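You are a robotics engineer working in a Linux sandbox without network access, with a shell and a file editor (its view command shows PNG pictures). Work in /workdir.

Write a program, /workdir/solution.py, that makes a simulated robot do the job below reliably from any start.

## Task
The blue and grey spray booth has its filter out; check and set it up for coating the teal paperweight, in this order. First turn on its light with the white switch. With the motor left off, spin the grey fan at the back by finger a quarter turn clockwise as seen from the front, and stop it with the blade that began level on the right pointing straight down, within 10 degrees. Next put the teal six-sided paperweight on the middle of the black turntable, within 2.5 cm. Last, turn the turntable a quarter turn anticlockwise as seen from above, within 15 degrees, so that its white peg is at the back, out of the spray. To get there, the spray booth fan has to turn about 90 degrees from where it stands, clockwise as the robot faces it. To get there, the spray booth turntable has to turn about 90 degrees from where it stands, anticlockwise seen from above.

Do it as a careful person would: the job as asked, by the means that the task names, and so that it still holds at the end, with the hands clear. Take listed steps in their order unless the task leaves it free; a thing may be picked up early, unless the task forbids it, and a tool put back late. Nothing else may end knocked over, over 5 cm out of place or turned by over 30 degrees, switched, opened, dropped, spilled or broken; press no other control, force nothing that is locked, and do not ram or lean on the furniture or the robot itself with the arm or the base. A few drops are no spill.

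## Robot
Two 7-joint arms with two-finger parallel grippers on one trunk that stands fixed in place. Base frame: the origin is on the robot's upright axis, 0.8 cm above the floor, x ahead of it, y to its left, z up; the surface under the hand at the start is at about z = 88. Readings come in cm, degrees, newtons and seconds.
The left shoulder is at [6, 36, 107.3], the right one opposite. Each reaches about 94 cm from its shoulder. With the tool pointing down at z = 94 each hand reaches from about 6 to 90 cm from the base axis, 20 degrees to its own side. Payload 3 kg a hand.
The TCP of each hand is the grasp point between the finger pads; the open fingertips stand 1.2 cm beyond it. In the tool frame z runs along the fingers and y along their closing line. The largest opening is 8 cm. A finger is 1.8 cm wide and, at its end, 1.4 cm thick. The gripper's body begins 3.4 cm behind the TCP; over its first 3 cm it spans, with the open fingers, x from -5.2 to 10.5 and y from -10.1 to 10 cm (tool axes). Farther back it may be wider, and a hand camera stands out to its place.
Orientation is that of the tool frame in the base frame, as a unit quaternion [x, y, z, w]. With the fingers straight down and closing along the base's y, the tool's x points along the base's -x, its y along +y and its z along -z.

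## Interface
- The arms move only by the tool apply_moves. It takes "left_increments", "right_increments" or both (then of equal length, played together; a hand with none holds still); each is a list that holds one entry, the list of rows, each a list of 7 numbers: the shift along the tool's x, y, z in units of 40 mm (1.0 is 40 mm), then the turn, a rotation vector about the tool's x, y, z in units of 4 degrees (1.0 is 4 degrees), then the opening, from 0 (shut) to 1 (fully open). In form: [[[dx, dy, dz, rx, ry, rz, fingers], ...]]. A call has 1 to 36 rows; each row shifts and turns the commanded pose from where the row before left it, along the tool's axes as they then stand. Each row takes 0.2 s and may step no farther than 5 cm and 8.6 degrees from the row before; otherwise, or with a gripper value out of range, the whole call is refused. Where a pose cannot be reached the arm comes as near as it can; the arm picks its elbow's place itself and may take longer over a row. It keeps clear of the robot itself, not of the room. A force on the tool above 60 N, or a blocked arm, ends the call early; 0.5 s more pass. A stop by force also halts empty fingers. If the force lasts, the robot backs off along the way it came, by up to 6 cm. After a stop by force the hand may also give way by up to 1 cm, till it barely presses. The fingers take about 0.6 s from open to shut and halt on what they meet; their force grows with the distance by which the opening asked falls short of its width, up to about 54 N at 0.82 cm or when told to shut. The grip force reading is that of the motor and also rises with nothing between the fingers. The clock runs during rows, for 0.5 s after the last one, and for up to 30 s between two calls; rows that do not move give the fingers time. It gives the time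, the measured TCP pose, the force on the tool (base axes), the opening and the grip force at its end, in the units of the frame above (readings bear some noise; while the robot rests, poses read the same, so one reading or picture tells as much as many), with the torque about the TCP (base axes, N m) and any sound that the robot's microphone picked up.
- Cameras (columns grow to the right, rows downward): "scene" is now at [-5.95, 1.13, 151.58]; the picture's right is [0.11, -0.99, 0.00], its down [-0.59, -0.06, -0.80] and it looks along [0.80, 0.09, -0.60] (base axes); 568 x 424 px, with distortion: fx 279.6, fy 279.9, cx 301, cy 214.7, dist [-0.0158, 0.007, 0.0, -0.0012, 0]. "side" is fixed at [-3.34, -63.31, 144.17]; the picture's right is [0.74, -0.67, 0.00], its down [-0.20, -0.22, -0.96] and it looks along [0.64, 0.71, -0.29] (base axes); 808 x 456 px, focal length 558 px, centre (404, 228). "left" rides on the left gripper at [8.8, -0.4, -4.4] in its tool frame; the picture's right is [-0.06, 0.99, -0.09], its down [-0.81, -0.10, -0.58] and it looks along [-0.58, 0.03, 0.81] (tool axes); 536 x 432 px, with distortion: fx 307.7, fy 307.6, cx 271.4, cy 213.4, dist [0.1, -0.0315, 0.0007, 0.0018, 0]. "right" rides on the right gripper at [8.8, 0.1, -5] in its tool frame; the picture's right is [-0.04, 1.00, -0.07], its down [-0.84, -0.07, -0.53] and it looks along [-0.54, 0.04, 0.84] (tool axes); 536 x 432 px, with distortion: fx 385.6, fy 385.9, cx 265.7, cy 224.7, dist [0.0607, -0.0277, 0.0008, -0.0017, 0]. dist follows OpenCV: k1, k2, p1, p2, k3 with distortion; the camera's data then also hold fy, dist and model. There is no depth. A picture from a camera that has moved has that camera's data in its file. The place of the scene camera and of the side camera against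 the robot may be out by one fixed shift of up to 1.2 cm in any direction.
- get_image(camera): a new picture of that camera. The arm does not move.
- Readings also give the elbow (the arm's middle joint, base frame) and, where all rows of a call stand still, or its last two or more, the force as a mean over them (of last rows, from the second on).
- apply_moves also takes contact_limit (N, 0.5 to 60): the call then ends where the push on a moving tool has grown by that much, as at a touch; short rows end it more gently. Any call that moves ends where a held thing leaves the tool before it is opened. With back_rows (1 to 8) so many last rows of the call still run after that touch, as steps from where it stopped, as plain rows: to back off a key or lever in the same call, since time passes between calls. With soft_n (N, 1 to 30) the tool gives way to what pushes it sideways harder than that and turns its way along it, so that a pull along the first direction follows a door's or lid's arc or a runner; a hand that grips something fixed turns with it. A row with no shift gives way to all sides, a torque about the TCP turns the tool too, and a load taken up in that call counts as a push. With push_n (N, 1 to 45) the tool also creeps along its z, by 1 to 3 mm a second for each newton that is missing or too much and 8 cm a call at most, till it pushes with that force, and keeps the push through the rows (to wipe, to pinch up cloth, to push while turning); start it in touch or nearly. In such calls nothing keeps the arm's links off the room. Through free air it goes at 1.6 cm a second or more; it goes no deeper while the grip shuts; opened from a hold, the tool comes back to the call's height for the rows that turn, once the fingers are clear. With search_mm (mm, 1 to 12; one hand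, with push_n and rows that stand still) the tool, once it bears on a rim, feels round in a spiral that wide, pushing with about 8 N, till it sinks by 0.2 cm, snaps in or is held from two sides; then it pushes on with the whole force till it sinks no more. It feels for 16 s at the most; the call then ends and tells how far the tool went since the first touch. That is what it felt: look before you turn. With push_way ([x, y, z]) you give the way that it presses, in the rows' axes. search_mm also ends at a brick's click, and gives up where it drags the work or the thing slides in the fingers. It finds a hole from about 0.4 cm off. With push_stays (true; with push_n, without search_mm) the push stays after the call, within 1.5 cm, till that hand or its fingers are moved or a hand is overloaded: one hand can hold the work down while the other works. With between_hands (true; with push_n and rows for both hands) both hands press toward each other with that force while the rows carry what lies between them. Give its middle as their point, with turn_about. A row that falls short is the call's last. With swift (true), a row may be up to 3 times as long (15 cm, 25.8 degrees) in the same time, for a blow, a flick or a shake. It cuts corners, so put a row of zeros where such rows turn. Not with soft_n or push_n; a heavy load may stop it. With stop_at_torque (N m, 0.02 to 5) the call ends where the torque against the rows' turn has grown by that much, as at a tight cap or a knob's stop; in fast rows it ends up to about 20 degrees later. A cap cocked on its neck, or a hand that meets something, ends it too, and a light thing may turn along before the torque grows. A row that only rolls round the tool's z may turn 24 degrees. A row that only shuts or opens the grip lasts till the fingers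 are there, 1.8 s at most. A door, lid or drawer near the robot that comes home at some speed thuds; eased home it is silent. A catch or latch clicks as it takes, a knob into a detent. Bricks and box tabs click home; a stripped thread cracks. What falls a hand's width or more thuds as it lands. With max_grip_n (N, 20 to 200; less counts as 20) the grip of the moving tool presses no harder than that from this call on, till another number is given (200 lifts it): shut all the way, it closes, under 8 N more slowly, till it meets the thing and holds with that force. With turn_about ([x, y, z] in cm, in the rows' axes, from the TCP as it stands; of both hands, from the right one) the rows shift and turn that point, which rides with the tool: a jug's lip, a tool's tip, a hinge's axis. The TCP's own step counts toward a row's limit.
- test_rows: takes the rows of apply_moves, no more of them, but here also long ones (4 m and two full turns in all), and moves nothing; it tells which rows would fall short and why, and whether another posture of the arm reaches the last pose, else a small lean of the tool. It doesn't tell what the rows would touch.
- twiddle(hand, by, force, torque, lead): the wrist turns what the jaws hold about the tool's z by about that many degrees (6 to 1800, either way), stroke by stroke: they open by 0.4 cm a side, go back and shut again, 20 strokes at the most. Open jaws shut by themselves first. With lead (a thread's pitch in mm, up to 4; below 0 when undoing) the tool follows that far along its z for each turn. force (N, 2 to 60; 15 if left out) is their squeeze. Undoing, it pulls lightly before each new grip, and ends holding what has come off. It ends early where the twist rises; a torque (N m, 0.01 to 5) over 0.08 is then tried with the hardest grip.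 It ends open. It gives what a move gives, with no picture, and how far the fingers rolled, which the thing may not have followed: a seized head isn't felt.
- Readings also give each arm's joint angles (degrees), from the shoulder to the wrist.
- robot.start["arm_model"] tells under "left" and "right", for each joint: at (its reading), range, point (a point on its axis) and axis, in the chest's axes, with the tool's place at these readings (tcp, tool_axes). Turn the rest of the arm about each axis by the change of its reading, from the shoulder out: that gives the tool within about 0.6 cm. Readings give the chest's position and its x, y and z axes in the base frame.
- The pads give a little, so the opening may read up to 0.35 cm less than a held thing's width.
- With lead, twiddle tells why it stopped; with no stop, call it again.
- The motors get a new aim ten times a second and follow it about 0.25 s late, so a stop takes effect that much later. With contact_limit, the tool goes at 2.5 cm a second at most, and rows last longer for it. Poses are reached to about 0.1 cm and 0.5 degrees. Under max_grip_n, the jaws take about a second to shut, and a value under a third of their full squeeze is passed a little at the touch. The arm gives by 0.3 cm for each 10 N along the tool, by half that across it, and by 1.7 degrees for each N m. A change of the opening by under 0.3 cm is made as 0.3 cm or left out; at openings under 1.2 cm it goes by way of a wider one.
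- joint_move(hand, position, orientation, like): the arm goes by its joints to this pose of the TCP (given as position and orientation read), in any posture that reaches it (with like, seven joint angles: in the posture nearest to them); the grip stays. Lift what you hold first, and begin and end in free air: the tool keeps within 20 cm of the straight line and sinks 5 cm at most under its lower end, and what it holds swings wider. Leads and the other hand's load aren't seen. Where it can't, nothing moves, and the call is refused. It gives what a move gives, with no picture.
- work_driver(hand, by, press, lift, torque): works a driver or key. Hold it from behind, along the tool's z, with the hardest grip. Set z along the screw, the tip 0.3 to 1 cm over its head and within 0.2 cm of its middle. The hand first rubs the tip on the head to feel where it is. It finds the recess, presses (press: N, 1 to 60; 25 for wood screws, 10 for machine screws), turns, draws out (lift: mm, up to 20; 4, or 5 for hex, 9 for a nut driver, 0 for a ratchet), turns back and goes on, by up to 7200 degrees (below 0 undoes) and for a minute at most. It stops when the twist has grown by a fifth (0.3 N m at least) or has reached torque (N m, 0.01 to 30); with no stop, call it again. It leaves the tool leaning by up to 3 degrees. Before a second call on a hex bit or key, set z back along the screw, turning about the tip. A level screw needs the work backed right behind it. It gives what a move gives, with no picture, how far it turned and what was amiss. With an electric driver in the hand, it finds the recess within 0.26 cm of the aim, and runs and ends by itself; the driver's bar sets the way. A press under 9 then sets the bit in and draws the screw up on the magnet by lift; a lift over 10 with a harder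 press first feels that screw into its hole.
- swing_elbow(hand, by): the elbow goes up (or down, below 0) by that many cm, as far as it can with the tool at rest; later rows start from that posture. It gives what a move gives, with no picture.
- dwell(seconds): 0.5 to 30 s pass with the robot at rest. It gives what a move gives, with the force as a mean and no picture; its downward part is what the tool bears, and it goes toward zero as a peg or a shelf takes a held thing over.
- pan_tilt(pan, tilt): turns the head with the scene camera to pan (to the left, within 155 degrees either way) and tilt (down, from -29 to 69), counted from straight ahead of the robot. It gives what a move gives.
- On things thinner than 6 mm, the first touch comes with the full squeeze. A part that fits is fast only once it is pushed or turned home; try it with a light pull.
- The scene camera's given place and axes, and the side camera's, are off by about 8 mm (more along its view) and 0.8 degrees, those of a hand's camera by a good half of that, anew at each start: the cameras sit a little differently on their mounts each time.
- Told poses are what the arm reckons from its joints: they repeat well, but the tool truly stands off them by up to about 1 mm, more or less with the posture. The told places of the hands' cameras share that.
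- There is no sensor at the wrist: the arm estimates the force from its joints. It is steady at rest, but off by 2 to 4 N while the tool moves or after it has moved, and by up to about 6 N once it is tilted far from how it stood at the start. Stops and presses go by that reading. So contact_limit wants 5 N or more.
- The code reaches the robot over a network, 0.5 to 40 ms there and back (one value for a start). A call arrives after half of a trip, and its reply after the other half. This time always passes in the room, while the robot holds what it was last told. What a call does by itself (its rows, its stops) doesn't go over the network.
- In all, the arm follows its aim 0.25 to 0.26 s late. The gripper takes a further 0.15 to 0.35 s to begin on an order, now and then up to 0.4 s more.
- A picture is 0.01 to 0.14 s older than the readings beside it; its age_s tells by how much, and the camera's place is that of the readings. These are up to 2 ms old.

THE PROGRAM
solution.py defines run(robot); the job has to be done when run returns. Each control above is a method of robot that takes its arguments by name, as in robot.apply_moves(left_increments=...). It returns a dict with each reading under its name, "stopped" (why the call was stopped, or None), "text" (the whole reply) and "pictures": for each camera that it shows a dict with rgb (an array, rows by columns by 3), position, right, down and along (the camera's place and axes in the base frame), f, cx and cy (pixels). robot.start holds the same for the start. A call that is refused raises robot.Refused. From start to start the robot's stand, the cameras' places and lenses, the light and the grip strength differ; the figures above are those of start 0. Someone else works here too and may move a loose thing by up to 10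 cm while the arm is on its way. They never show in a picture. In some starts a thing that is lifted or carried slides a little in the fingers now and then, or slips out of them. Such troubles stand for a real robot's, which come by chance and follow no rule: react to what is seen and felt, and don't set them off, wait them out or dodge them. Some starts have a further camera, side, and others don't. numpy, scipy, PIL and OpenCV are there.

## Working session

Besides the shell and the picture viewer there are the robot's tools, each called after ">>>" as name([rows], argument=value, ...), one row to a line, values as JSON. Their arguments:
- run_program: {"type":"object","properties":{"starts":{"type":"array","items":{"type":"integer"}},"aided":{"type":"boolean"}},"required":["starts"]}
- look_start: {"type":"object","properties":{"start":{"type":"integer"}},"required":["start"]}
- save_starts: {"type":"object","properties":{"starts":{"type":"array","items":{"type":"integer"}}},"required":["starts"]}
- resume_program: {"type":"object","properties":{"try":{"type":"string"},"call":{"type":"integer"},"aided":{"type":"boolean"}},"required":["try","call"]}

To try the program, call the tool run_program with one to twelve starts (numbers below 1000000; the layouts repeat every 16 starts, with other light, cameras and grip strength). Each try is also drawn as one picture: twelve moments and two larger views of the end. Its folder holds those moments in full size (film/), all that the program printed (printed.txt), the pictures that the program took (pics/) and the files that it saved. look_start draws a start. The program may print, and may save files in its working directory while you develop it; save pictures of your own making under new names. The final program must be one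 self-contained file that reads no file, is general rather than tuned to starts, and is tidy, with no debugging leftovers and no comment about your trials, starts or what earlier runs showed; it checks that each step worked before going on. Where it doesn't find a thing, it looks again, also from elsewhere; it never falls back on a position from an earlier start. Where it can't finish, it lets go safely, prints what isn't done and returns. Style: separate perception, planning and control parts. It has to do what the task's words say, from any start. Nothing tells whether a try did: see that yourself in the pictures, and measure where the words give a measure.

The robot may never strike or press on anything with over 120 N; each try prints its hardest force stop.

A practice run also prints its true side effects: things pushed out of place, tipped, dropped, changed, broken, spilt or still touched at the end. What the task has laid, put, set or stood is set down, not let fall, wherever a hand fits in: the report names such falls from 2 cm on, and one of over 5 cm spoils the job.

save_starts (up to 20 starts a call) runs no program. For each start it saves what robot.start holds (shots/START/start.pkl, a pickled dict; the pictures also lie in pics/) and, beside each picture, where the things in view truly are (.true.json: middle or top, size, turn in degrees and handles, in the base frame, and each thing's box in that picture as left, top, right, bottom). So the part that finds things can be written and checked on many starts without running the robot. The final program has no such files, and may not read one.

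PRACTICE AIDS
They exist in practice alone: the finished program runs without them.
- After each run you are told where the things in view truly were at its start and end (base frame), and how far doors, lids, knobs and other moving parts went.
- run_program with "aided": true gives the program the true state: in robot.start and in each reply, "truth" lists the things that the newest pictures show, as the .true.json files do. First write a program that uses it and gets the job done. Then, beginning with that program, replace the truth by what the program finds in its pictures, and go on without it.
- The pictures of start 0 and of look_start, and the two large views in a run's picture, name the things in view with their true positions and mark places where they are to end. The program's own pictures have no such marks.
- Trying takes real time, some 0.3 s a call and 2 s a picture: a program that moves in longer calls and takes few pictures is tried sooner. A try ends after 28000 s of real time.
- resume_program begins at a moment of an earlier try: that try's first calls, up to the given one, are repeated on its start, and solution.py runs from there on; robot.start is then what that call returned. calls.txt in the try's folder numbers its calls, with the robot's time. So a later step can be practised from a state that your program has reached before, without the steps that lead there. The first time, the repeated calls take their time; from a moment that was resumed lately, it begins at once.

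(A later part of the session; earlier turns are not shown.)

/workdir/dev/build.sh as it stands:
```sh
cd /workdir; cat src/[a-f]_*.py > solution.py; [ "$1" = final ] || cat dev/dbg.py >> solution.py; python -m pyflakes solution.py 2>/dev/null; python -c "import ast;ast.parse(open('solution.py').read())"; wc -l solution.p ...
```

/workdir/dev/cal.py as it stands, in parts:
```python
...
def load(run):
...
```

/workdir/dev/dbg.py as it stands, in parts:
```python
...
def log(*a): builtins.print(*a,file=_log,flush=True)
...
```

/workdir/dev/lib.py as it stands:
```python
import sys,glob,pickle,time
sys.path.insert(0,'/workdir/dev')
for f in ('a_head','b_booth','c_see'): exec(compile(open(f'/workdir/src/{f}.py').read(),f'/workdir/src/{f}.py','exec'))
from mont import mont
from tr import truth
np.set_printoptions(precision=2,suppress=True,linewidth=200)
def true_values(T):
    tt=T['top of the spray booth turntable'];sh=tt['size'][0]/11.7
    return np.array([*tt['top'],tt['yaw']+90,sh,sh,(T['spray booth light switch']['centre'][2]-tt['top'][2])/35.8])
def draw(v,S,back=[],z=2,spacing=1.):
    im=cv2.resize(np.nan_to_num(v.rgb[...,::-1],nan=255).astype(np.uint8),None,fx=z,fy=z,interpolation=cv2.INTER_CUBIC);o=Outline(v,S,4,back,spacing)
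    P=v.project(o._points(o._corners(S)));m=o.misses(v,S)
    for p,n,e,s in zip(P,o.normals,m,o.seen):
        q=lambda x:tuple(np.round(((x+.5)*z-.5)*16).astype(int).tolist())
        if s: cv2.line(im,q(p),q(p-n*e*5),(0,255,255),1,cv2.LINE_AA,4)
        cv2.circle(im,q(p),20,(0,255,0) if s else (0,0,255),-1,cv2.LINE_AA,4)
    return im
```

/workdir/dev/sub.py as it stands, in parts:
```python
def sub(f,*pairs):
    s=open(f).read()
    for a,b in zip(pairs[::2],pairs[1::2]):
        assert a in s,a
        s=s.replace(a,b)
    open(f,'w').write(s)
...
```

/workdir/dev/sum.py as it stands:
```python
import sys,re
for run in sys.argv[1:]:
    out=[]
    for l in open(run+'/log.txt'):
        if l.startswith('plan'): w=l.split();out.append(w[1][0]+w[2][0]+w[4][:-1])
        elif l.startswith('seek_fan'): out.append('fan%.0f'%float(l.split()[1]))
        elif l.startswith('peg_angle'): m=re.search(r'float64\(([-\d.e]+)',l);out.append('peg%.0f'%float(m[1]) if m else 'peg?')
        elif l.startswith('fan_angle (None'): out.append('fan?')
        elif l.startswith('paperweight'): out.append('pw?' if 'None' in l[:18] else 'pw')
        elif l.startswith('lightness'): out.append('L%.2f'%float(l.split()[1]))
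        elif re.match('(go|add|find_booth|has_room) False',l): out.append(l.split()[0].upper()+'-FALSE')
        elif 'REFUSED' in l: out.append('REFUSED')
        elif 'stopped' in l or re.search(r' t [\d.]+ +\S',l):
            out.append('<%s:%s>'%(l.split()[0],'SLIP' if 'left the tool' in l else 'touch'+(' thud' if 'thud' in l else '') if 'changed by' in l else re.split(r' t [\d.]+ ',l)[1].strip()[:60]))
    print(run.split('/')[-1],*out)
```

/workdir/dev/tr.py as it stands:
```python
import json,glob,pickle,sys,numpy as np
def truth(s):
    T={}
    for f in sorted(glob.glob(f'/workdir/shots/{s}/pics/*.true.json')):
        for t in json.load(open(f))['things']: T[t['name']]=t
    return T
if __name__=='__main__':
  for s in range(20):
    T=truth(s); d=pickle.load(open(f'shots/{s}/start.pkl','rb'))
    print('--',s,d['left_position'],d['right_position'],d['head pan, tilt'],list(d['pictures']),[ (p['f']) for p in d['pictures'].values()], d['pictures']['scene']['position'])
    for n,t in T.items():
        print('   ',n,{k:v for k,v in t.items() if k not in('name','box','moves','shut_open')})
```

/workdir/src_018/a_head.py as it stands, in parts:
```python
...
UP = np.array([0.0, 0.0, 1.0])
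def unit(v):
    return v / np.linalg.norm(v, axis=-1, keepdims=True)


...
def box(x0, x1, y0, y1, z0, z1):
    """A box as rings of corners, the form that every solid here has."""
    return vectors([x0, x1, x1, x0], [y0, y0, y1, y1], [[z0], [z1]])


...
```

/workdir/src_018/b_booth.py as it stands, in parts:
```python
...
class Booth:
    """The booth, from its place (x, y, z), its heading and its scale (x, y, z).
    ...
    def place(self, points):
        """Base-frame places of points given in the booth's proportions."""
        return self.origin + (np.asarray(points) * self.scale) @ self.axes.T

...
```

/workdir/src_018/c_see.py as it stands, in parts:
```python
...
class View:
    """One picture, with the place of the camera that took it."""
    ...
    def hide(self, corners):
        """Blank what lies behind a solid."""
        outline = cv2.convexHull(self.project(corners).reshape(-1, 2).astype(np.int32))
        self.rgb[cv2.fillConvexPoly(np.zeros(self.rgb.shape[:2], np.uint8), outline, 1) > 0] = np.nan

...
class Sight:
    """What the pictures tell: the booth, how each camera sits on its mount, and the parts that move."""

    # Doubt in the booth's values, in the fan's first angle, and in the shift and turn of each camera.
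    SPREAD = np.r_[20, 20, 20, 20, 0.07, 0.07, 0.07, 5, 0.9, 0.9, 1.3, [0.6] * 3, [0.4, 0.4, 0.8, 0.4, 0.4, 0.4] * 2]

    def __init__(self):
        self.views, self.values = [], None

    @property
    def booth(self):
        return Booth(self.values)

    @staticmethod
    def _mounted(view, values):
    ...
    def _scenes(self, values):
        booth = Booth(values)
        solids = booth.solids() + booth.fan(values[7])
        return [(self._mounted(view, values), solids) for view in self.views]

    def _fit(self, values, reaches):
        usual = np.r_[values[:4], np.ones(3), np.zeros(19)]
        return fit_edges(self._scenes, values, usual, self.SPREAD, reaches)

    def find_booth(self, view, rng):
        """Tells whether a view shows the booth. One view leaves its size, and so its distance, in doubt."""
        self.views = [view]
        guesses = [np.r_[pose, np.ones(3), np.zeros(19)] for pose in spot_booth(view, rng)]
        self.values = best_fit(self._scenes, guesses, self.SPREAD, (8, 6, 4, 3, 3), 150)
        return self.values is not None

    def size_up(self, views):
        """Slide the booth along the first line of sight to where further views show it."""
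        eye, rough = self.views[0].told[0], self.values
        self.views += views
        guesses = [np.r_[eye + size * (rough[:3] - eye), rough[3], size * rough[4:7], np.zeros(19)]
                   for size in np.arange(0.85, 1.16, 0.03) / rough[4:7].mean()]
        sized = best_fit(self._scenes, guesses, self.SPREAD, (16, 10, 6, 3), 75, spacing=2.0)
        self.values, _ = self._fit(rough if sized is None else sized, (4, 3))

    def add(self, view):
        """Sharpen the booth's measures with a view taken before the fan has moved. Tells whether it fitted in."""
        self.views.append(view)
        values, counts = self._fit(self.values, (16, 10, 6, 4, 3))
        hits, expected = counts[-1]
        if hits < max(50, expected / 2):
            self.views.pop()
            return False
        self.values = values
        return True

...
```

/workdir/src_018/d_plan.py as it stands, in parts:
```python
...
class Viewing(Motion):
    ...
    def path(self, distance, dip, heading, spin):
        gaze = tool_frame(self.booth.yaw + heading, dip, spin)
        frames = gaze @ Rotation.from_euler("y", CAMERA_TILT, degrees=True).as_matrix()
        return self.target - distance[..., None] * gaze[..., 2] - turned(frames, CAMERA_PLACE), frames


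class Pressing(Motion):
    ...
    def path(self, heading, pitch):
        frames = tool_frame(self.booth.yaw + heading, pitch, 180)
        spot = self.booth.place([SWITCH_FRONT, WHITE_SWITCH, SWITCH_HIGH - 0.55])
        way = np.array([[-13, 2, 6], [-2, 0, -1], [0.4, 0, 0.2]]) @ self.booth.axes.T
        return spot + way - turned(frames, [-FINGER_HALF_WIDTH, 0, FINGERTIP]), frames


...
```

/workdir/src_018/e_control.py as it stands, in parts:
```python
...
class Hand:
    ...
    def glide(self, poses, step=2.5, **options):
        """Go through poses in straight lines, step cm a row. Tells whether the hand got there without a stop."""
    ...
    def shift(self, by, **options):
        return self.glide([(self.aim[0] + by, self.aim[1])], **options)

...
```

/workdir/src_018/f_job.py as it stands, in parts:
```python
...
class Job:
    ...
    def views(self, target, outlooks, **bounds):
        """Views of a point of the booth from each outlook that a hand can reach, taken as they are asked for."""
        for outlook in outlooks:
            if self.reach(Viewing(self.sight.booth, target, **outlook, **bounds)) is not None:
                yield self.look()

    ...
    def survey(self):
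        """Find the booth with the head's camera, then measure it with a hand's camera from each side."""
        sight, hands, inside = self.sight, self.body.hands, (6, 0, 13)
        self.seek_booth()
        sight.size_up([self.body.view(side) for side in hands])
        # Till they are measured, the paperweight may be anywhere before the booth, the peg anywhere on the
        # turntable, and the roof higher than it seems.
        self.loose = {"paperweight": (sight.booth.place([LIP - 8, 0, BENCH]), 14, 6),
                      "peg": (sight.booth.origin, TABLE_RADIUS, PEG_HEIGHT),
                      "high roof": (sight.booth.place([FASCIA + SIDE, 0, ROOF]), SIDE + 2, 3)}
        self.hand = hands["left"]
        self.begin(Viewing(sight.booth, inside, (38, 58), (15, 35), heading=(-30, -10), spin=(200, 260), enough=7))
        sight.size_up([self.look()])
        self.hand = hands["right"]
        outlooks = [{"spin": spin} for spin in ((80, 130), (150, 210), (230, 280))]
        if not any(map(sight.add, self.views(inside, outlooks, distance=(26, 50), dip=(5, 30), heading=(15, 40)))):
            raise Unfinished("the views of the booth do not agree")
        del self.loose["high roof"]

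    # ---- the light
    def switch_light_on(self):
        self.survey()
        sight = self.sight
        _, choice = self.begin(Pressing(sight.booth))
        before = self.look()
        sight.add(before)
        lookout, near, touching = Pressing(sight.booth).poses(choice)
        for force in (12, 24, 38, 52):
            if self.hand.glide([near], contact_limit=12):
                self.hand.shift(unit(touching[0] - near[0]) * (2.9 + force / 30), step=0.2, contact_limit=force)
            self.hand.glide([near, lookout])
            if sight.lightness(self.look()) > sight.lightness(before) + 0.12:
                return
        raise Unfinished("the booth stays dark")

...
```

```bash
cd /workdir && python dev/sum.py runs/018* | cut -c1-330; grep -v " jm " runs/018_start1018/log.txt | cut -c1-250; grep "^add" runs/017_start1018/log.txt | cut -c1-200;  grep -A3 "^add" runs/017_start1018/log.txt | grep " mv "| head -3 | cut -c1-200
```

```text
018_start1010 Vl7.0 Vr4.0 Pr2.0 <26:touch> L0.04 L0.04 <30:touch> L0.45 L0.04 fan-0 Sr1.2 fan-44 Sr1.2 fan-90 pw? Vr4.0 pw peg-90 Cr2.0 pw pw <72:touch> pw peg-90 Dr2.0 <80:touch> pw peg-2
018_start1016 Vl7.0 Vr4.0 Pr2.0 <27:touch> L0.27 L-0.14 fan-0 Sr1.3 fan-47 Sr1.3 fan-89 pw? Vr4.0 pw peg-89 Cr2.0 pw pw pw Cr2.0 pw pw <77:touch> pw Cr2.0 pw pw <92:touch> pw peg-90 Dr2.0 <100:touch> pw peg-1
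018_start1017 Vl7.0 Vr4.0 Pr2.0 <24:touch> L0.52 L0.04 fan-0 Sr1.3 fan-45 Sr1.3 fan-89 pw? Vr4.0 pw peg-89 Cr2.0 pw pw <64:touch> pw peg-92 Dr1.8 <72:touch> pw peg-1
018_start1018 Vl6.6 Vr3.2 Pr2.0 <37:touch> L0.02 L0.02 <41:touch> L0.04 L0.02 <45:touch> L0.01 L0.02 <49:touch> L0.04 L0.02
018_start1020 Vl7.0 Vr4.0 Pr1.9 <25:touch> L0.28 L-0.10 fan-0 Sr1.3 fan-44 Sr1.3 fan-87 pw? Vr4.0 pw peg-89 Cr2.0 pw pw <68:touch> pw peg-89 Dr2.0 <76:touch> pw peg-2
018_start1021 Vl7.0 Vr4.0 Pr2.0 <26:touch> L-0.05 L-0.02 <30:touch> L0.32 L-0.02 fan-0 Sr0.9 Sl0.9 fan-45 Sr1.3 fan-89 pw? Vr4.0 pw peg-89 Cr2.0 pw pw <71:touch> pw peg-91 Dr2.0 <79:touch> pw peg-4
018_start1025 Vl6.9 Vr4.0 Pr2.0 <32:touch> L0.44 L0.01 fan-0 Sr0.7 Sl0.8 fan-50 Sr0.8 Sl0.9 fan-90 pw? Vl4.0 pw peg? Vl4.0 peg-89 Cl2.0 pw pw <96:touch> pw peg-90 Dl1.8 <104:touch> pw peg-1
018_start1026 Vl7.0 Vr4.0 Pr2.0 <26:touch> L0.46 L0.04 fan-0 Sr1.2 fan-48 Sr1.3 fan-89 pw? Vr4.0 pw peg-90 Cr2.0 pw pw <68:touch> <69:touch> pw Cr2.0 pw pw <84:touch> pw peg-91 Dr2.0 <92:touch> pw peg-1
018_start1028 Vl7.0 Vr4.0 Pr2.0 <26:touch> L0.30 L-0.12 fan-0 Sr1.3 fan-46 Sr1.2 fan-90 pw? Vr4.0 pw peg-90 Cr2.0 pw pw <67:SLIP> <68:touch> pw Cr2.0 pw pw <84:touch> pw peg-90 Dr2.0 <92:touch> pw peg-4
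018_start1030 Vl6.6 Vr2.3 Pr2.0 <40:touch> L0.36 L-0.09 fan-0 Sr0.4 Sl0.7 fan-47 Sl0.7 Sr0.2 fan-88 pw? Vl4.0 pw peg? Vl4.0 peg-90 Cl1.1 Cr1.8 pw pw <109:touch> pw peg-90 Dr1.8 <118:touch> pw peg-5
018_start1034 Vl6.6 Vr3.1 Pr2.0 <36:touch> L-0.00 L-0.00 <40:touch> L-0.00 L-0.00 <44:touch> L0.38 L-0.00 fan-0 Sr0.6 Sl0.7 fan-44 Sr0.5 Sl0.6 fan-88 pw? Vr4.0 pw peg-90 Cr1.7 pw pw <90:touch> pw peg-92 Dr1.8 <99:touch> pw peg1
018_start1039 Vl6.7 Vr4.0 Pr2.0 <30:touch> L0.43 L0.02 fan-0 Sr1.0 Sl0.9 fan-47 Sr1.3 fan-91 pw? Vr4.0 pw peg-89 Cr2.0 pw pw <74:touch> pw peg-90 Dr1.8 <82:touch> pw peg-2
    1 img scene
find_booth True tt [59.93 -6.41 71.34] sw [ 54.86 -25.19 105.47] fan [82.55 -3.82 87.64] [6.53, 1.016, 1.03, 0.953, -0.146] L [0. 0. 0.] R [0. 0. 0.] (3.4s)
    2 img right
    3 img left
size_up None tt [54.23 -5.44 77.79] sw [ 49.55 -22.77 109.35] fan [75.12 -3.04 92.87] [6.539, 0.939, 0.951, 0.881, -0.44] L [ 0.03 -0.05 -0.13] R [-0.11  0.06  0.36] (5.4s)
plan Viewing left margin 6.68 [ 42.72  35.   -16.38 206.35] [-32.  51. 117. 126. -67. 101.  71.] by  (0.8s)
    4 mv right [52.62, -35.53, 126.76] [  3. -16.  -2. 107.  -1.  89.   1.] F [0.2, 0.1, 0.2] op 0.0 t 7.4  
go True (8.2s)
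    7 mv left [57.23, 2.66, 126.02] [30. 12.  4. 76. -1. 93. 34.] F [-0.2, 0.3, -1.8] op 0.0 t 12.0  
go True (10.3s)
has_room True [6.97 6.63] (0.0s)
    14 img left
size_up None tt [54.93 -6.04 77.2 ] sw [ 50.12 -23.68 109.05] fan [76.35 -3.58 92.41] [6.539, 0.962, 0.968, 0.89, -0.102] L [0.05 0.06 0.55] R [ 0.02  0.01 -0.02] (4.5s)
plan Viewing right margin 3.22 [27.4  13.27 15.   97.97] [  19.    5.   39.  151. -102.   71.   63.] by  (0.3s)
go True (18.0s)
go True (11.1s)
has_room True [3.22 3.23] (0.0s)
    30 img right
add True tt [54.5  -5.52 77.77] sw [ 49.73 -23.12 109.51] fan [75.89 -3.02 92.93] [6.668, 0.961, 0.965, 0.887, -0.076] L [ 0.33 -0.09 -0.05] R [0.33 0.13 0.59] (0.6s)
plan Pressing right margin 2.00 [-0.24 64.49] [ 34. -62.  -3. 160. -16.  59.  30.] by  (1.1s)
go True (8.0s)
has_room True [2. 2.] (0.0s)
    35 img right
add True tt [54.82 -5.64 77.67] sw [ 50.02 -23.1  109.21] fan [76.06 -3.25 92.73] [6.442, 0.954, 0.958, 0.881, 0.01] L [ 0.33 -0.05  0.57] R [0.27 0.09 0.91] (0.7s)
    36 mv right [46.19, -23.47, 109.57] [ 30. -36. -13. 157. -22.  35.  28.] F [-1.9, 0.0, 0.7] op 0.0 t 56.7  
    37 mv right [47.1, -23.41, 110.03] [ 31. -34. -13. 155. -22.  36.  27.] F [-1.0, 0.0, 0.9] op 0.0 t 59.1 stopped in row 9 (right hand): the force on the tool changed by as much as was asked; the commanded pose now lies on the row's lin 
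    38 mv right [35.09, -22.77, 116.45] [ 34. -61.  -4. 160. -16.  58.  31.] F [0.1, -0.1, -0.8] op 0.0 t 61.0  
    39 img right
lightness 0.022638798 (0.0s)
lightness 0.018593311 (0.0s)
    40 mv right [46.24, -23.6, 109.49] [ 30. -36. -12. 157. -21.  35.  27.] F [-1.1, 0.1, 0.8] op 0.0 t 66.8  
    41 mv right [47.14, -23.45, 110.0] [ 30. -34. -12. 154. -20.  36.  26.] F [-4.8, -1.6, -1.4] op 0.0 t 69.5 stopped in row 11 (right hand): the force on the tool changed by as much as was asked; the commanded pose now lies on the row's li 
    42 mv right [34.99, -22.72, 116.36] [ 33. -62.  -3. 161. -16.  58.  31.] F [-0.1, -0.4, -0.1] op 0.0 t 71.4  
    43 img right
lightness 0.03706503 (0.0s)
lightness 0.018593311 (0.0s)
    44 mv right [46.24, -23.53, 109.49] [ 28. -36. -11. 157. -21.  34.  27.] F [-0.9, 1.0, 0.4] op 0.0 t 77.2  
    45 mv right [47.13, -23.41, 109.91] [ 29. -34. -11. 155. -20.  35.  26.] F [-5.8, -1.2, -1.3] op 0.0 t 80.2 stopped in row 13 (right hand): the force on the tool changed by as much as was asked; the commanded pose now lies on the row's li 
    46 mv right [35.02, -22.73, 116.41] [ 32. -62.  -2. 161. -15.  58.  30.] F [-0.5, 0.0, -0.1] op 0.0 t 82.3  
    47 img right
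lightness 0.012758732 (0.0s)
lightness 0.018593311 (0.0s)
    48 mv right [46.28, -23.52, 109.6] [ 28. -36. -10. 157. -20.  34.  26.] F [-3.2, -0.4, -0.2] op 0.0 t 88.1  
    49 mv right [47.16, -23.39, 109.95] [ 28. -33. -10. 154. -18.  37.  25.] F [-6.7, -1.7, -1.1] op 0.0 t 91.8 stopped in row 16 (right hand): the force on the tool changed by as much as was asked; the commanded pose now lies on the row's li 
    50 mv right [35.13, -22.72, 116.46] [ 31. -61.  -2. 160. -14.  58.  29.] F [0.9, -0.4, -0.6] op 0.0 t 93.7  
    51 img right
lightness 0.036951542 (0.0s)
lightness 0.018593311 (0.0s)
go True (5.2s)
add True tt [53.74 -6.01 78.85] sw [ 49.1  -23.12 109.71] fan [74.54 -3.58 93.59] [6.646, 0.935, 0.938, 0.862, -0.064] L [-0.08  0.27 -0.04] R [-0.09  0.18  0.15] (2.0s)
add True tt [53.74 -6.32 78.44] sw [ 48.95 -23.55 109.56] fan [74.74 -4.01 93.3 ] [6.279, 0.943, 0.946, 0.869, -0.068] L [-0.31  0.28 -0.08] R [ 0.06 -0.04 -0.06] (0.7s)
add True tt [53.58 -6.36 78.52] sw [ 48.73 -23.58 109.67] fan [74.61 -4.11 93.4 ] [6.103, 0.944, 0.947, 0.87, -0.124] L [-0.33  0.15 -0.29] R [ 0.1  -0.04 -0.28] (1.8s)
    37 mv right [45.11, -23.99, 109.82] [ 28. -38. -10. 158. -19.  37.  26.] F [-0.6, 0.1, 0.8] op 0.0 t 53.0  
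    38 mv right [47.21, -23.76, 111.1] [ 28. -34. -10. 153. -18.  38.  24.] F [-4.2, 0.4, -0.5] op 0.0 t 56.8 stopped in row 16 (right hand): the force on the tool changed by as much as was asked; the
    39 mv right [34.0, -23.25, 116.67] [ 31. -64.  -2. 161. -13.  60.  28.] F [0.7, 0.2, 0.0] op 0.0 t 58.7  
```

```bash
cd /workdir/dev && cat mont.py; cat > t21.py <<'E'
from lib import *
run='../runs/018_start1018/'
V=[]
for n in(1,2,3,14,30,35):
    d=pickle.load(open(run+f'v{n:03d}.pkl','rb'));(c,p),=d['pictures'].items();V.append(View(c,p));print(c,p.get('age_s'),p['f'])
vals=pickle.load(open(run+'v039.pkl','rb'))['sight']
S=Sight();S.views=V;S.values=vals
print(vals)
ims=[draw(v,s,z=1) for v,s in S._scenes(vals)]
for k in range(4):
    vals,c=S._fit(vals,(6,4,3,3));print(vals[:8],vals[8:],c.tolist())
true=np.r_[53.6,-6.3,78.6,6.1,.944,.947,.868,np.zeros(19)];vals=true
for k in range(3):
    vals,c=S._fit(vals,(6,4,3,3));print(vals[:8],vals[8:],c.tolist())
ims=[cv2.resize(i,(536,432)) for i in ims];cv2.imwrite('m1.png',np.vstack([np.hstack(ims[:3]),np.hstack(ims[3:])]))
E
python t21.py
```

```text
import cv2,numpy as np,sys
def mont(files,cols,out,scale=1.0,labels=None):
    ims=[cv2.imread(f) if isinstance(f,str) else f for f in files]
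    ims=[cv2.resize(i,None,fx=scale,fy=scale,interpolation=cv2.INTER_AREA if scale<1 else cv2.INTER_CUBIC) for i in ims]
    h=max(i.shape[0] for i in ims);w=max(i.shape[1] for i in ims)
    rows=(len(ims)+cols-1)//cols
    M=np.zeros((rows*h,cols*w,3),np.uint8)
    for k,i in enumerate(ims):
        r,c=divmod(k,cols);M[r*h:r*h+i.shape[0],c*w:c*w+i.shape[1]]=i
        cv2.putText(M,str(labels[k] if labels else k),(c*w+5,r*h+20),0,0.6,(0,255,255),2)
    cv2.imwrite(out,M)
if __name__=='__main__':
    fs=sys.argv[4:]
    mont(fs,int(sys.argv[2]),sys.argv[1],float(sys.argv[3]),[ '/'.join(f.split('/')[-3::2])[-24:] for f in fs])
scene 0.091 257.7
right 0.09 368.0
left 0.1 309.6
left 0.105 309.6
right 0.103 368.0
right 0.092 368.0
[54.82 -5.64 77.67  6.44  0.95  0.96  0.88  0.01 -0.26  0.37 -0.82  0.35  0.28 -0.24  0.33 -0.05  0.57 -0.12  0.04  0.04  0.27  0.09  0.91  0.43  0.39  0.3 ]
[54.85 -5.63 77.66  6.47  0.95  0.96  0.88  0.04] [-0.26  0.37 -0.74  0.36  0.27 -0.25  0.34 -0.03  0.62 -0.09  0.03  0.02  0.27  0.1   0.97  0.45  0.41  0.3 ] [[221, 228], [1, 15], [8, 10], [345, 370], [285, 337], [289, 323]]
[54.85 -5.63 77.66  6.47  0.95  0.96  0.88  0.04] [-0.26  0.37 -0.73  0.36  0.26 -0.25  0.34 -0.03  0.63 -0.09  0.03  0.02  0.27  0.1   0.98  0.45  0.41  0.3 ] [[221, 228], [1, 14], [8, 10], [345, 370], [284, 336], [289, 323]]
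[54.85 -5.63 77.66  6.47  0.95  0.96  0.88  0.04] [-0.26  0.37 -0.73  0.36  0.26 -0.25  0.34 -0.03  0.63 -0.09  0.03  0.02  0.27  0.1   0.98  0.45  0.41  0.3 ] [[221, 228], [1, 14], [8, 10], [345, 370], [284, 336], [289, 323]]
[54.85 -5.63 77.66  6.47  0.95  0.96  0.88  0.04] [-0.26  0.37 -0.73  0.36  0.26 -0.25  0.34 -0.03  0.63 -0.09  0.03  0.02  0.27  0.1   0.98  0.45  0.41  0.3 ] [[221, 228], [1, 14], [8, 10], [345, 370], [284, 336], [289, 323]]
[53.64 -6.29 78.49  6.3   0.94  0.95  0.87 -0.02] [ 0.29  0.64 -0.97  0.37  0.42 -0.14 -0.26  0.23 -0.19 -0.17 -0.18  0.1   0.04 -0.03 -0.18  0.38  0.22  0.36] [[220, 227], [5, 15], [3, 3], [345, 371], [285, 331], [290, 324]]
[53.63 -6.29 78.49  6.29  0.94  0.95  0.87 -0.02] [ 0.29  0.64 -0.96  0.36  0.42 -0.13 -0.26  0.23 -0.19 -0.17 -0.18  0.1   0.04 -0.03 -0.18  0.38  0.22  0.36] [[220, 227], [5, 15], [3, 3], [345, 371], [284, 331], [290, 324]]
[53.63 -6.29 78.49  6.29  0.94  0.95  0.87 -0.02] [ 0.29  0.64 -0.96  0.36  0.42 -0.13 -0.26  0.23 -0.19 -0.17 -0.18  0.1   0.04 -0.03 -0.18  0.38  0.22  0.36] [[220, 227], [5, 15], [3, 3], [345, 371], [284, 331], [290, 324]]
```

View /workdir/dev/m1.png

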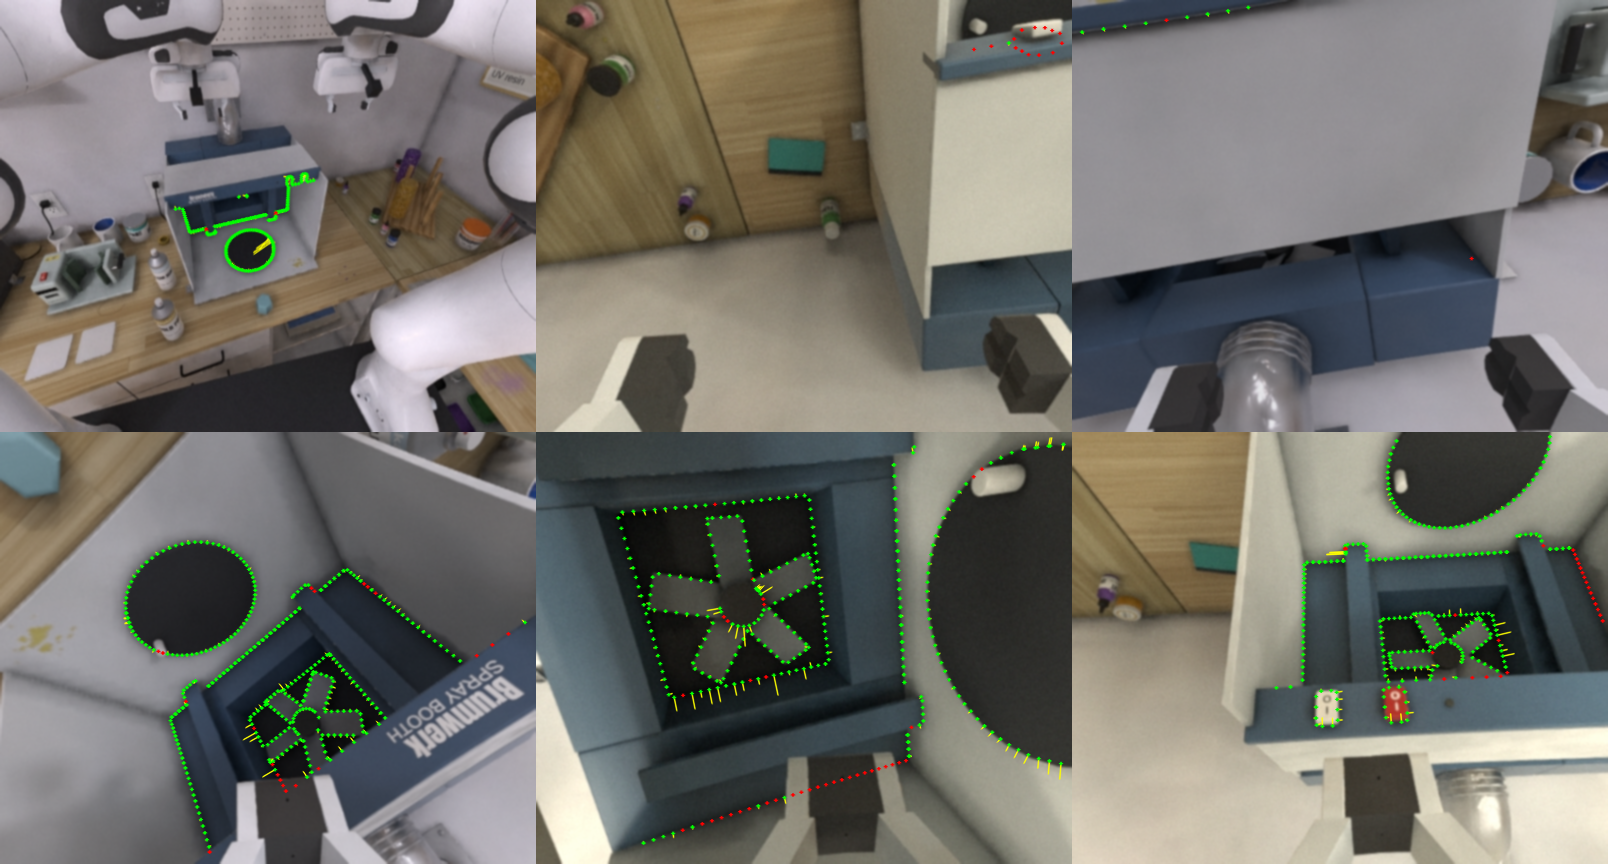

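```bash
cd /workdir/dev && cat > t22.py <<'E'
from lib import *
import re
from multiprocessing import Pool
def load(run):
    V=[];vals=[];L=open(run+'/log.txt').read().split('\n');k=0
    for i,l in enumerate(L):
        if ' img ' in l and (k<3 or re.match('add|size_up',L[i+1])):
            k+=1;d=pickle.load(open(run+'/v%03d.pkl'%int(l.split()[0]),'rb'));(c,p),=d['pictures'].items();v=View(c,p)
            if c!='scene':
                pos,fr,half=np.array(d[c+'_position']),Rotation.from_quat(d[c+'_orientation']).as_matrix(),d[c+'_opening']/2
                for side in(-1,1): v.hide(pos+box(-1.5,1.5,side*(half-.7),side*(half+3),-3,1.7)@fr.T)
            V.append(v)
    return V
def err(run,vals):
    s=int(run.split('start')[1]);T=truth(s if s<80 else s%16);b=Booth(vals)
    return np.r_[b.place([-7.05,-17.55,35.8])-T['spray booth light switch']['centre'],b.origin-T['top of the spray booth turntable']['top']]
if __name__=='__main__':
  for run in sys.argv[1:]:
    s=int(run.split('start')[1]);T=truth(s%16);o=[]
    for l in open(run+'/log.txt'):
        if l.startswith('add True'):
            a=[np.array(x.split(),float) for x in re.findall(r'\[([-\d. ]+)\]',l)[:2]];o.append(np.r_[a[1]-T['spray booth light switch']['centre'],a[0]-T['top of the spray booth turntable']['top']])
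    print(run[-13:],o[1][:3].round(1),o[-1][3:].round(1))
E
python t22.py ../runs/01[378]* | paste - - 
```

```text
s/013_start16 [0.1 0.1 0.1] [ 0.   0.1 -0. ]	s/013_start18 [ 0.1 -0.1  0.2] [-0.  -0.1  0.1]
s/013_start20 [ 0.2 -0.1  0.1] [ 0.  -0.  -0.1]	s/013_start21 [0.1 0.2 0.3] [-0.   0.1  0.1]
s/013_start23 [ 0.3  0.  -0. ] [0.1 0.  0. ]	s/013_start24 [ 0.  -0.2 -0.1] [-0.1 -0.2 -0.1]
s/013_start25 [ 0.1 -0.   0.2] [-0.1  0.1 -0.1]	s/013_start27 [0.1 0.  0. ] [ 0.1  0.1 -0.2]
s/013_start28 [0.1 0.  0.1] [-0.  0.  0.]	s/013_start29 [ 0.   0.1 -0.1] [-0.1  0.  -0. ]
017_start1008 [ 0.1 -0.1 -0.1] [-0.  -0.1 -0.1]	017_start1009 [ 0.3 -0.1 -0.1] [ 0.1 -0.  -0.1]
017_start1010 [0.2 0.1 0.1] [ 0.  -0.   0.1]	017_start1011 [0.  0.1 0.1] [-0.1  0.1  0.1]
017_start1012 [0.1 0.1 0.1] [ 0.   0.1 -0. ]	017_start1013 [0.2 0.1 0.2] [-0.  -0.1  0.2]
017_start1014 [0.1 0.  0.1] [-0.   0.   0.1]	017_start1015 [0.  0.  0.3] [0.1 0.  0.1]
017_start1018 [ 0.2 -0.1 -0. ] [-0.  -0.1 -0.1]	017_start1019 [ 0.  -0.   0.1] [-0.1  0.1  0. ]
017_start1022 [ 0.2 -0.1  0. ] [-0.  -0.1 -0. ]	017_start1023 [ 0. -0.  0.] [-0.1 -0.1 -0. ]
018_start1010 [0.1 0.  0. ] [ 0. -0.  0.]	018_start1016 [ 0.1 -0.1  0.1] [-0. -0. -0.]
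018_start1017 [0.  0.  0.1] [-0.1  0.   0.1]	018_start1018 [ 1.3  0.4 -0.4] [ 1.2  0.7 -0.9]
018_start1020 [ 0.1 -0.1  0.1] [-0.1 -0.1  0.1]	018_start1021 [0.1 0.  0.1] [-0.   0.1 -0. ]
018_start1025 [ 0.1 -0.1  0.1] [-0. -0. -0.]	018_start1026 [0.2 0.1 0.1] [0.1 0.1 0. ]
018_start1028 [-0.   0.2  0. ] [-0.2  0.2  0. ]	018_start1030 [ 0.1 -0.2  0.2] [ 0.1 -0.  -0.1]
018_start1034 [ 0.2  0.  -0.1] [ 0.1 -0.  -0.1]	018_start1039 [ 0.  -0.1  0.2] [-0.1 -0.  -0.1]
```

```bash
cd /workdir/dev && cat > t23.py <<'E'
from t22 import *
def one(run):
    V=load(run);S=Sight();S.find_booth(V[0],np.random.default_rng(0));S.size_up(V[1:3]);e0=err(run,S.values);S.size_up(V[3:4]);e1=err(run,S.values)
    c=S._fit(S.values,(3,))[1];o=[];v0=S.values
    for keep in([0,3],[0]+[i for i in(1,2) if c[i,0]>=max(40,c[i,1]/2)]+[3]):
        S.views=[V[i] for i in keep];S.values=v0;S.add(V[4]);S.add(V[5]);e=err(run,S.values)[:3]
        if len(V)>6:S.add(V[6])
        o.append(f'{e.round(1)} {np.linalg.norm(err(run,S.values)[3:]):.2f}')
    return f'{run[-13:]} {np.linalg.norm(e0[:3]):.1f} {np.linalg.norm(e1[:3]):.1f} {c[1:3].tolist()} '+' | '.join(o)
if __name__=='__main__':
    with Pool() as p:
        for l in p.imap(one,sys.argv[1:]):print(l,flush=True)
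E
export OMP_NUM_THREADS=1; python t23.py ../runs/01[78]*
```

```text
017_start1008 0.2 0.0 [[209, 234], [220, 245]] [ 0. -0.  0.] 0.18 | [ 0.1 -0.1 -0.1] 0.15
017_start1009 0.4 0.3 [[94, 111], [113, 140]] [ 0.  -0.1  0.3] 0.13 | [ 0.3 -0.  -0.1] 0.18
017_start1010 0.7 0.5 [[195, 221], [248, 261]] [ 0.5  0.2 -0.3] 0.52 | [0.2 0.  0.1] 0.09
017_start1011 0.5 0.2 [[173, 182], [234, 242]] [-0.3 -0.   0.3] 0.14 | [-0.   0.1  0.1] 0.15
017_start1012 1.3 0.2 [[281, 298], [280, 290]] [0.3 0.1 0. ] 0.20 | [0.1 0.1 0.1] 0.15
017_start1013 0.1 0.6 [[241, 246], [286, 299]] [0.2 0.1 0.2] 0.10 | [0.2 0.1 0.2] 0.17
017_start1014 0.2 0.4 [[173, 190], [56, 63]] [ 0.1 -0.   0.2] 0.09 | [0.1 0.  0.2] 0.09
017_start1015 0.3 0.2 [[187, 211], [108, 117]] [0.2 0.  0.2] 0.16 | [0.  0.  0.3] 0.12
017_start1018 1.2 0.7 [[5, 10], [1, 2]] [ 0.7  0.1 -0.2] 0.10 | [ 0.7  0.1 -0.2] 0.10
017_start1019 0.8 0.2 [[156, 182], [179, 186]] [ 0.1  0.  -0. ] 0.09 | [ 0.  -0.   0.1] 0.07
017_start1022 0.4 0.4 [[242, 247], [207, 216]] [ 0.4  0.1 -0.1] 0.20 | [ 0.2 -0.1  0. ] 0.10
017_start1023 0.6 0.3 [[106, 129], [73, 83]] [-0.1 -0.1  0.1] 0.22 | [ 0. -0. -0.] 0.17
018_start1010 0.7 0.5 [[195, 221], [248, 261]] [ 0.6  0.2 -0.3] 0.02 | [ 0.1  0.  -0. ] 0.06
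018_start1016 0.7 0.2 [[280, 295], [283, 296]] [ 0.1 -0.1  0.1] 0.13 | [ 0.1 -0.1  0.1] 0.06
018_start1017 0.6 0.3 [[239, 256], [229, 241]] [-0.   0.1  0.2] 0.17 | [0.  0.  0.1] 0.14
018_start1018 1.2 1.5 [[1, 16], [9, 10]] [ 0.6  0.1 -0.2] 0.69 | [ 0.6  0.1 -0.2] 0.69
018_start1020 0.6 0.2 [[292, 304], [281, 313]] [0.3 0.  0. ] 0.25 | [ 0.1 -0.1  0.1] 0.21
018_start1021 0.9 0.1 [[64, 80], [252, 268]] [ 0.6  0.1 -0.2] 0.07 | [0.1 0.  0.2] 0.06
018_start1025 0.6 0.9 [[97, 114], [75, 82]] [-0.1 -0.1  0.4] 0.10 | [ 0.1 -0.1  0.1] 0.05
018_start1026 0.4 0.3 [[157, 178], [270, 283]] [0.  0.  0.2] 0.10 | [0.2 0.1 0.1] 0.13
018_start1028 1.1 0.1 [[260, 274], [264, 281]] [ 0.1  0.2 -0.1] 0.20 | [-0.   0.2  0. ] 0.22
018_start1030 0.6 0.4 [[166, 182], [79, 83]] [ 0.3 -0.1  0.1] 0.12 | [ 0.1 -0.2  0.2] 0.11
018_start1034 0.4 0.3 [[16, 21], [64, 70]] [ 0.2 -0.   0.1] 0.20 | [ 0.2 -0.  -0. ] 0.09
018_start1039 0.5 0.5 [[102, 116], [81, 90]] [-0.1 -0.1  0.3] 0.17 | [ 0.  -0.1  0.2] 0.12
```

```bash
cd /workdir; for s in 1026 1028 1016; do grep -v " jm " runs/018_start$s/log.txt | sed -n '/Carrying/,/Dragging/p' | grep "op [0-6]\.[0-9]*[1-9]\|^paper" | sed -E 's/\] \[[-0-9. ]+\] F/] F/' | cut -c1-150 | head -12; echo; done
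```

```text
paperweight [34.41 -2.   92.16] turn -0.4 size [5.09 4.69] tilt 0 [-0.  0.  1.] {} (0.2s)
paperweight [34.4  -1.95 92.15] turn -0.3 size [5.09 4.69] tilt 0 [-0.  0.  1.] {} (0.2s)
    66 mv right [34.4, -1.98, 94.85] F [-1.2, -0.1, 0.9] op 4.86 t 126.0  
    67 mv right [34.43, -1.98, 96.65] F [-0.5, -0.6, -0.7] op 4.86 t 127.3  
    68 mv right [44.01, -2.27, 98.58] F [-0.1, -0.3, 0.2] op 4.84 t 132.2 stopped in row 9 (right hand): the force on the tool changed by as much as w
    69 mv right [43.98, -2.24, 98.56] F [-0.6, 0.0, -0.2] op 4.84 t 133.3 stopped in row 3 (right hand): the force on the tool changed by as much as w
paperweight [44.04 -2.   93.14] turn 15.2 size [5.09 4.69] tilt 0 [ 0. -0.  1.] {} (0.4s)
paperweight [44.03 -2.01 93.15] turn -44.7 size [5.09 4.69] tilt 0 [-0.  0.  1.] {} (0.5s)
paperweight [44.02 -1.99 93.15] turn 15.2 size [5.09 4.69] tilt 0 [-0.  0.  1.] {} (0.2s)
    80 mv right [44.03, -1.99, 95.95] F [-0.4, 0.5, 1.9] op 4.86 t 154.3  
    81 mv right [44.03, -2.05, 97.73] F [0.0, -0.1, -1.7] op 4.86 t 155.6  
    82 mv right [45.01, -2.01, 98.24] F [-1.1, -1.0, -0.7] op 4.86 t 156.6  

paperweight [ 39.81 -15.78  92.08] turn -3.8 size [5.49 4.74] tilt 0 [0. 0. 1.] {} (0.2s)
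paperweight [ 39.83 -15.81  92.03] turn -3.8 size [5.49 4.74] tilt 0 [ 0. -0.  1.] {} (0.2s)
    65 mv right [39.8, -15.79, 94.78] F [-2.3, -0.5, 0.1] op 5.3 t 124.7  
    66 mv right [39.78, -15.83, 96.53] F [-1.1, -0.5, -2.5] op 5.3 t 125.9  
    67 mv right [47.86, -16.72, 97.86] F [-2.9, 0.8, -1.6] op 3.43 t 130.3 stopped in row 8 (right hand): the held thing left the tool; the commanded 
    68 mv right [47.82, -16.74, 97.88] F [-1.3, 0.4, 1.0] op 3.23 t 131.4 stopped in row 3 (right hand): the force on the tool changed by as much as w
paperweight [ 46.48 -14.46  92.12] turn -26.8 size [5.49 4.74] tilt 15 [-0.26  0.02  0.97] {} (1.0s)
paperweight [ 46.36 -14.44  92.03] turn -27.9 size [5.49 4.74] tilt 17 [-0.29  0.03  0.96] {} (1.5s)
paperweight [ 46.26 -14.38  92.26] turn -27.1 size [5.49 4.74] tilt 7 [-0.12 -0.04  0.99] {} (0.7s)
    80 mv right [46.24, -14.34, 95.39] F [-2.6, 0.4, -1.1] op 5.3 t 155.6  
    81 mv right [46.27, -14.4, 97.19] F [-1.1, 0.4, -2.2] op 5.3 t 156.8  
    82 mv right [50.59, -15.28, 98.2] F [-2.8, 0.0, -1.7] op 5.3 t 159.1  

paperweight [37.98 -8.41 95.93] turn 3.4 size [5.28 4.86] tilt 0 [0. 0. 1.] {} (0.5s)
paperweight [ 39.56 -15.35  95.97] turn 1.4 size [5.29 4.87] tilt 0 [ 0.   -0.01  1.  ] {} (0.2s)
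paperweight [ 39.57 -15.39  95.93] turn 1.9 size [5.29 4.86] tilt 0 [ 0. -0.  1.] {} (0.4s)
paperweight [ 39.56 -15.33  95.92] turn 1.2 size [5.29 4.86] tilt 0 [-0.  0.  1.] {} (0.2s)
paperweight [ 39.54 -15.27  95.92] turn 1.1 size [5.29 4.86] tilt 0 [0. 0. 1.] {} (0.2s)
    74 mv right [39.57, -15.32, 98.7] F [-0.4, 0.0, 1.2] op 5.03 t 140.7  
    75 mv right [39.56, -15.28, 100.46] F [-0.8, -0.6, -2.2] op 5.03 t 142.0  
    76 mv right [49.36, -12.35, 102.27] F [-0.1, -0.8, 4.0] op 4.91 t 146.7  
    77 mv right [49.37, -12.33, 102.27] F [0.9, -1.0, 2.0] op 4.91 t 147.8 stopped in row 3 (right hand): the force on the tool changed by as much as 
paperweight [ 48.83 -11.7   96.94] turn -39.9 size [5.29 4.86] tilt 0 [ 0. -0.  1.] {} (0.2s)
    81 mv right [45.37, -8.69, 109.22] F [1.4, 0.1, -1.2] op 0.04 t 157.2  
paperweight [ 48.86 -11.75  96.96] turn -39.6 size [5.29 4.86] tilt 0 [0. 0. 1.] {} (0.2s)
```

```bash
cd /workdir && python - <<'E'
import sys;sys.path.insert(0,'dev')
from sub import *
sub('src/c_see.py','''        """Slide the booth along the first line of sight to where further views show it."""
''','''        """Slide the booth along the first line of sight to where further views show it. Keeps those that show much."""
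''','''        self.values, _ = self._fit(rough if sized is None else sized, (4, 3))
''','''        self.values, counts = self._fit(rough if sized is None else sized, (4, 3))
        self.views[1:] = [view for view, hits in zip(self.views[1:], counts[1:, 0]) if hits >= self.LEAST_HITS]
''','if hits < max(50, expected / 2):','if hits < max(self.LEAST_HITS, expected / 2):',
''' 0.4, 0.4, 0.4] * 2]
''',''' 0.4, 0.4, 0.4] * 2]
    LEAST_HITS = 50  # fewer points of a view could lie on wrong edges
''')
sub('src/f_job.py','''        del self.loose["high roof"]
''','''        for view in self.views((0, -5, 0), [{"spin": (140, 220)}], distance=(55, 70), dip=(55, 75)):
            sight.add(view)
        del self.loose["high roof"]
''',"then measure it with a hand's camera from each side.","then measure it with the hands' from each side and above.",
'''        for force in (12, 24, 38, 52):
            if self.hand.glide([near], contact_limit=12):
                self.hand.shift(unit(touching[0] - near[0]) * (2.9 + force / 30), step=0.2, contact_limit=force)
            self.hand.glide([near, lookout])
''','''        for force, higher in ((12, 0), (24, 0), (38, 0.1), (38, 0.5), (38, -0.5), (52, 0.2)):
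            if self.hand.glide([(near[0] + higher * UP, near[1])], contact_limit=12):
                self.hand.shift(unit(touching[0] - near[0]) * (2.9 + force / 25), step=0.2, contact_limit=force)
            self.hand.glide([near, lookout])
''')
E
awk 'length>120{print FILENAME": "FNR}' src/*.py; cd dev; export OMP_NUM_THREADS=1; timeout 570 python t20.py 16 32 | cut -c1-135
```

```text
16 [r 33 25.7/8.7] [l 44 10.1/13.9] [l 72 6.6/8.7] [r 72 3.3/8.7] [r 73 4.5/11.8] P [r 54 12.7/12.5] S [r 81 1.4/6.5] S [r 10 1.4/6.9] 
17 [r 28 13.9/8.7] [l 96 11.0/13.4] [l 138 6.9/8.7] [r 96 4.0/8.7] [r 58 4.0/9.5] P [r 56 12.8/10.2] S [r 68 12.7/7.8] [l 141 2.3/4.1] 
18 [r 30 9.4/8.7] [l 56 8.2/12.8] [l 93 2.8/8.7] [r 72 3.4/8.5] [r 71 5.0/10.3] P [r 51 12.7/11.1] S [r 91 3.0/7.5] S [r 14 5.7/6.4] V 
19 [r 24 23.0/8.7] [l 45 9.5/13.5] [l 86 3.3/8.7] [r 90 4.6/8.7] [r 84 4.6/8.8] P [r 56 12.8/12.5] S [r 100 2.6/6.0] S [r 27 3.9/4.1] V
20 [r 19 18.5/8.7] [l 48 7.6/12.3] [l 89 3.6/6.8] [r 66 3.3/8.7] [r 69 4.0/11.0] P [r 50 12.7/12.5] S [r 86 3.2/6.3] S [r 19 4.8/6.9] V
21 [r 28 23.1/8.7] [l 44 11.5/13.2] [l 79 6.1/8.7] [r 67 5.6/8.7] [r 86 3.5/10.6] P [r 48 12.7/12.2] S [r 81 2.8/5.2] S [r 13 5.8/6.7] 
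22 [r 36 15.8/8.0] [l 98 8.7/12.0] [l 149 5.1/8.7] [r 107 6.6/4.8] [r 95 6.1/4.8] P [r 54 12.8/13.7] S [r 83 12.8/8.5] [l 182 1.2/1.5] 
23 [r 31 12.3/8.7] [l 44 10.2/12.5] [l 82 7.0/8.7] [r 79 4.9/8.7] [r 65 3.1/10.4] P [r 57 12.7/12.3] S [r 109 3.0/5.8] S [r 7 3.1/6.2] 
24 [r 37 19.1/8.7] [l 58 7.3/12.9] [l 96 4.4/8.7] [r 68 2.6/8.5] [r 82 3.6/9.4] P [r 50 12.7/11.9] S [r 85 1.4/5.8] S [r 8 2.8/5.7] V [
25 [r 27 19.0/8.7] [l 35 11.2/11.9] [l 80 5.4/8.7] [r 70 5.0/8.7] [r 75 5.2/11.0] P [r 54 12.7/12.4] S [r 83 1.3/6.1] S [r 19 1.5/6.6] 
26 [r 35 11.7/8.7] [l 109 6.7/11.1] [l 130 7.7/8.7] [r 115 3.1/6.6] [r 68 3.1/7.7] P [r 53 12.8/12.9] S [r 72 12.8/8.0] [l 168 1.2/4.6]
27 [r 32 18.1/8.7] [l 43 13.1/13.3] [l 65 10.2/8.7] [r 76 2.6/8.7] [r 70 4.1/11.9] P [r 58 12.7/12.7] S [r 92 2.2/7.2] S [r 116 2.3/6.5
28 [r 49 20.6/8.7] [l 55 11.5/12.8] [l 65 7.6/8.7] [r 63 3.4/8.6] [r 79 6.3/11.9] P [r 40 12.7/12.4] S [r 79 3.3/6.0] S [r 6 2.2/5.8] V
29 [r 28 21.5/8.7] [l 51 10.3/12.3] [l 96 5.2/8.7] [r 72 5.7/8.7] [r 57 5.9/11.0] P [r 52 12.8/12.6] S [r 52 12.5/8.3] [l 128 3.4/7.6] 
30 [r 26 25.4/8.7] [l 39 13.6/12.0] [l 87 8.2/8.7] [r 74 3.2/8.7] [r 81 4.2/12.1] P [r 51 12.8/12.5] S [r 105 1.2/5.2] S [r 40 1.4/5.4]
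31 [r 32 12.7/8.7] [l 114 9.9/13.4] [l 139 7.1/8.7] [r 89 5.7/8.4] [r 56 5.4/10.5] P [r 55 12.8/8.3] S [r 105 2.8/4.8] S [r 12 4.0/4.0]
```

```bash
cd /workdir && sed -i 's/distance=(55, 70), dip=(55, 75))/distance=(50, 62), dip=(55, 70))/' src/f_job.py && sh dev/build.sh; rm -rf src_019; cp -r src src_019
```

```text
1418 solution.py
```

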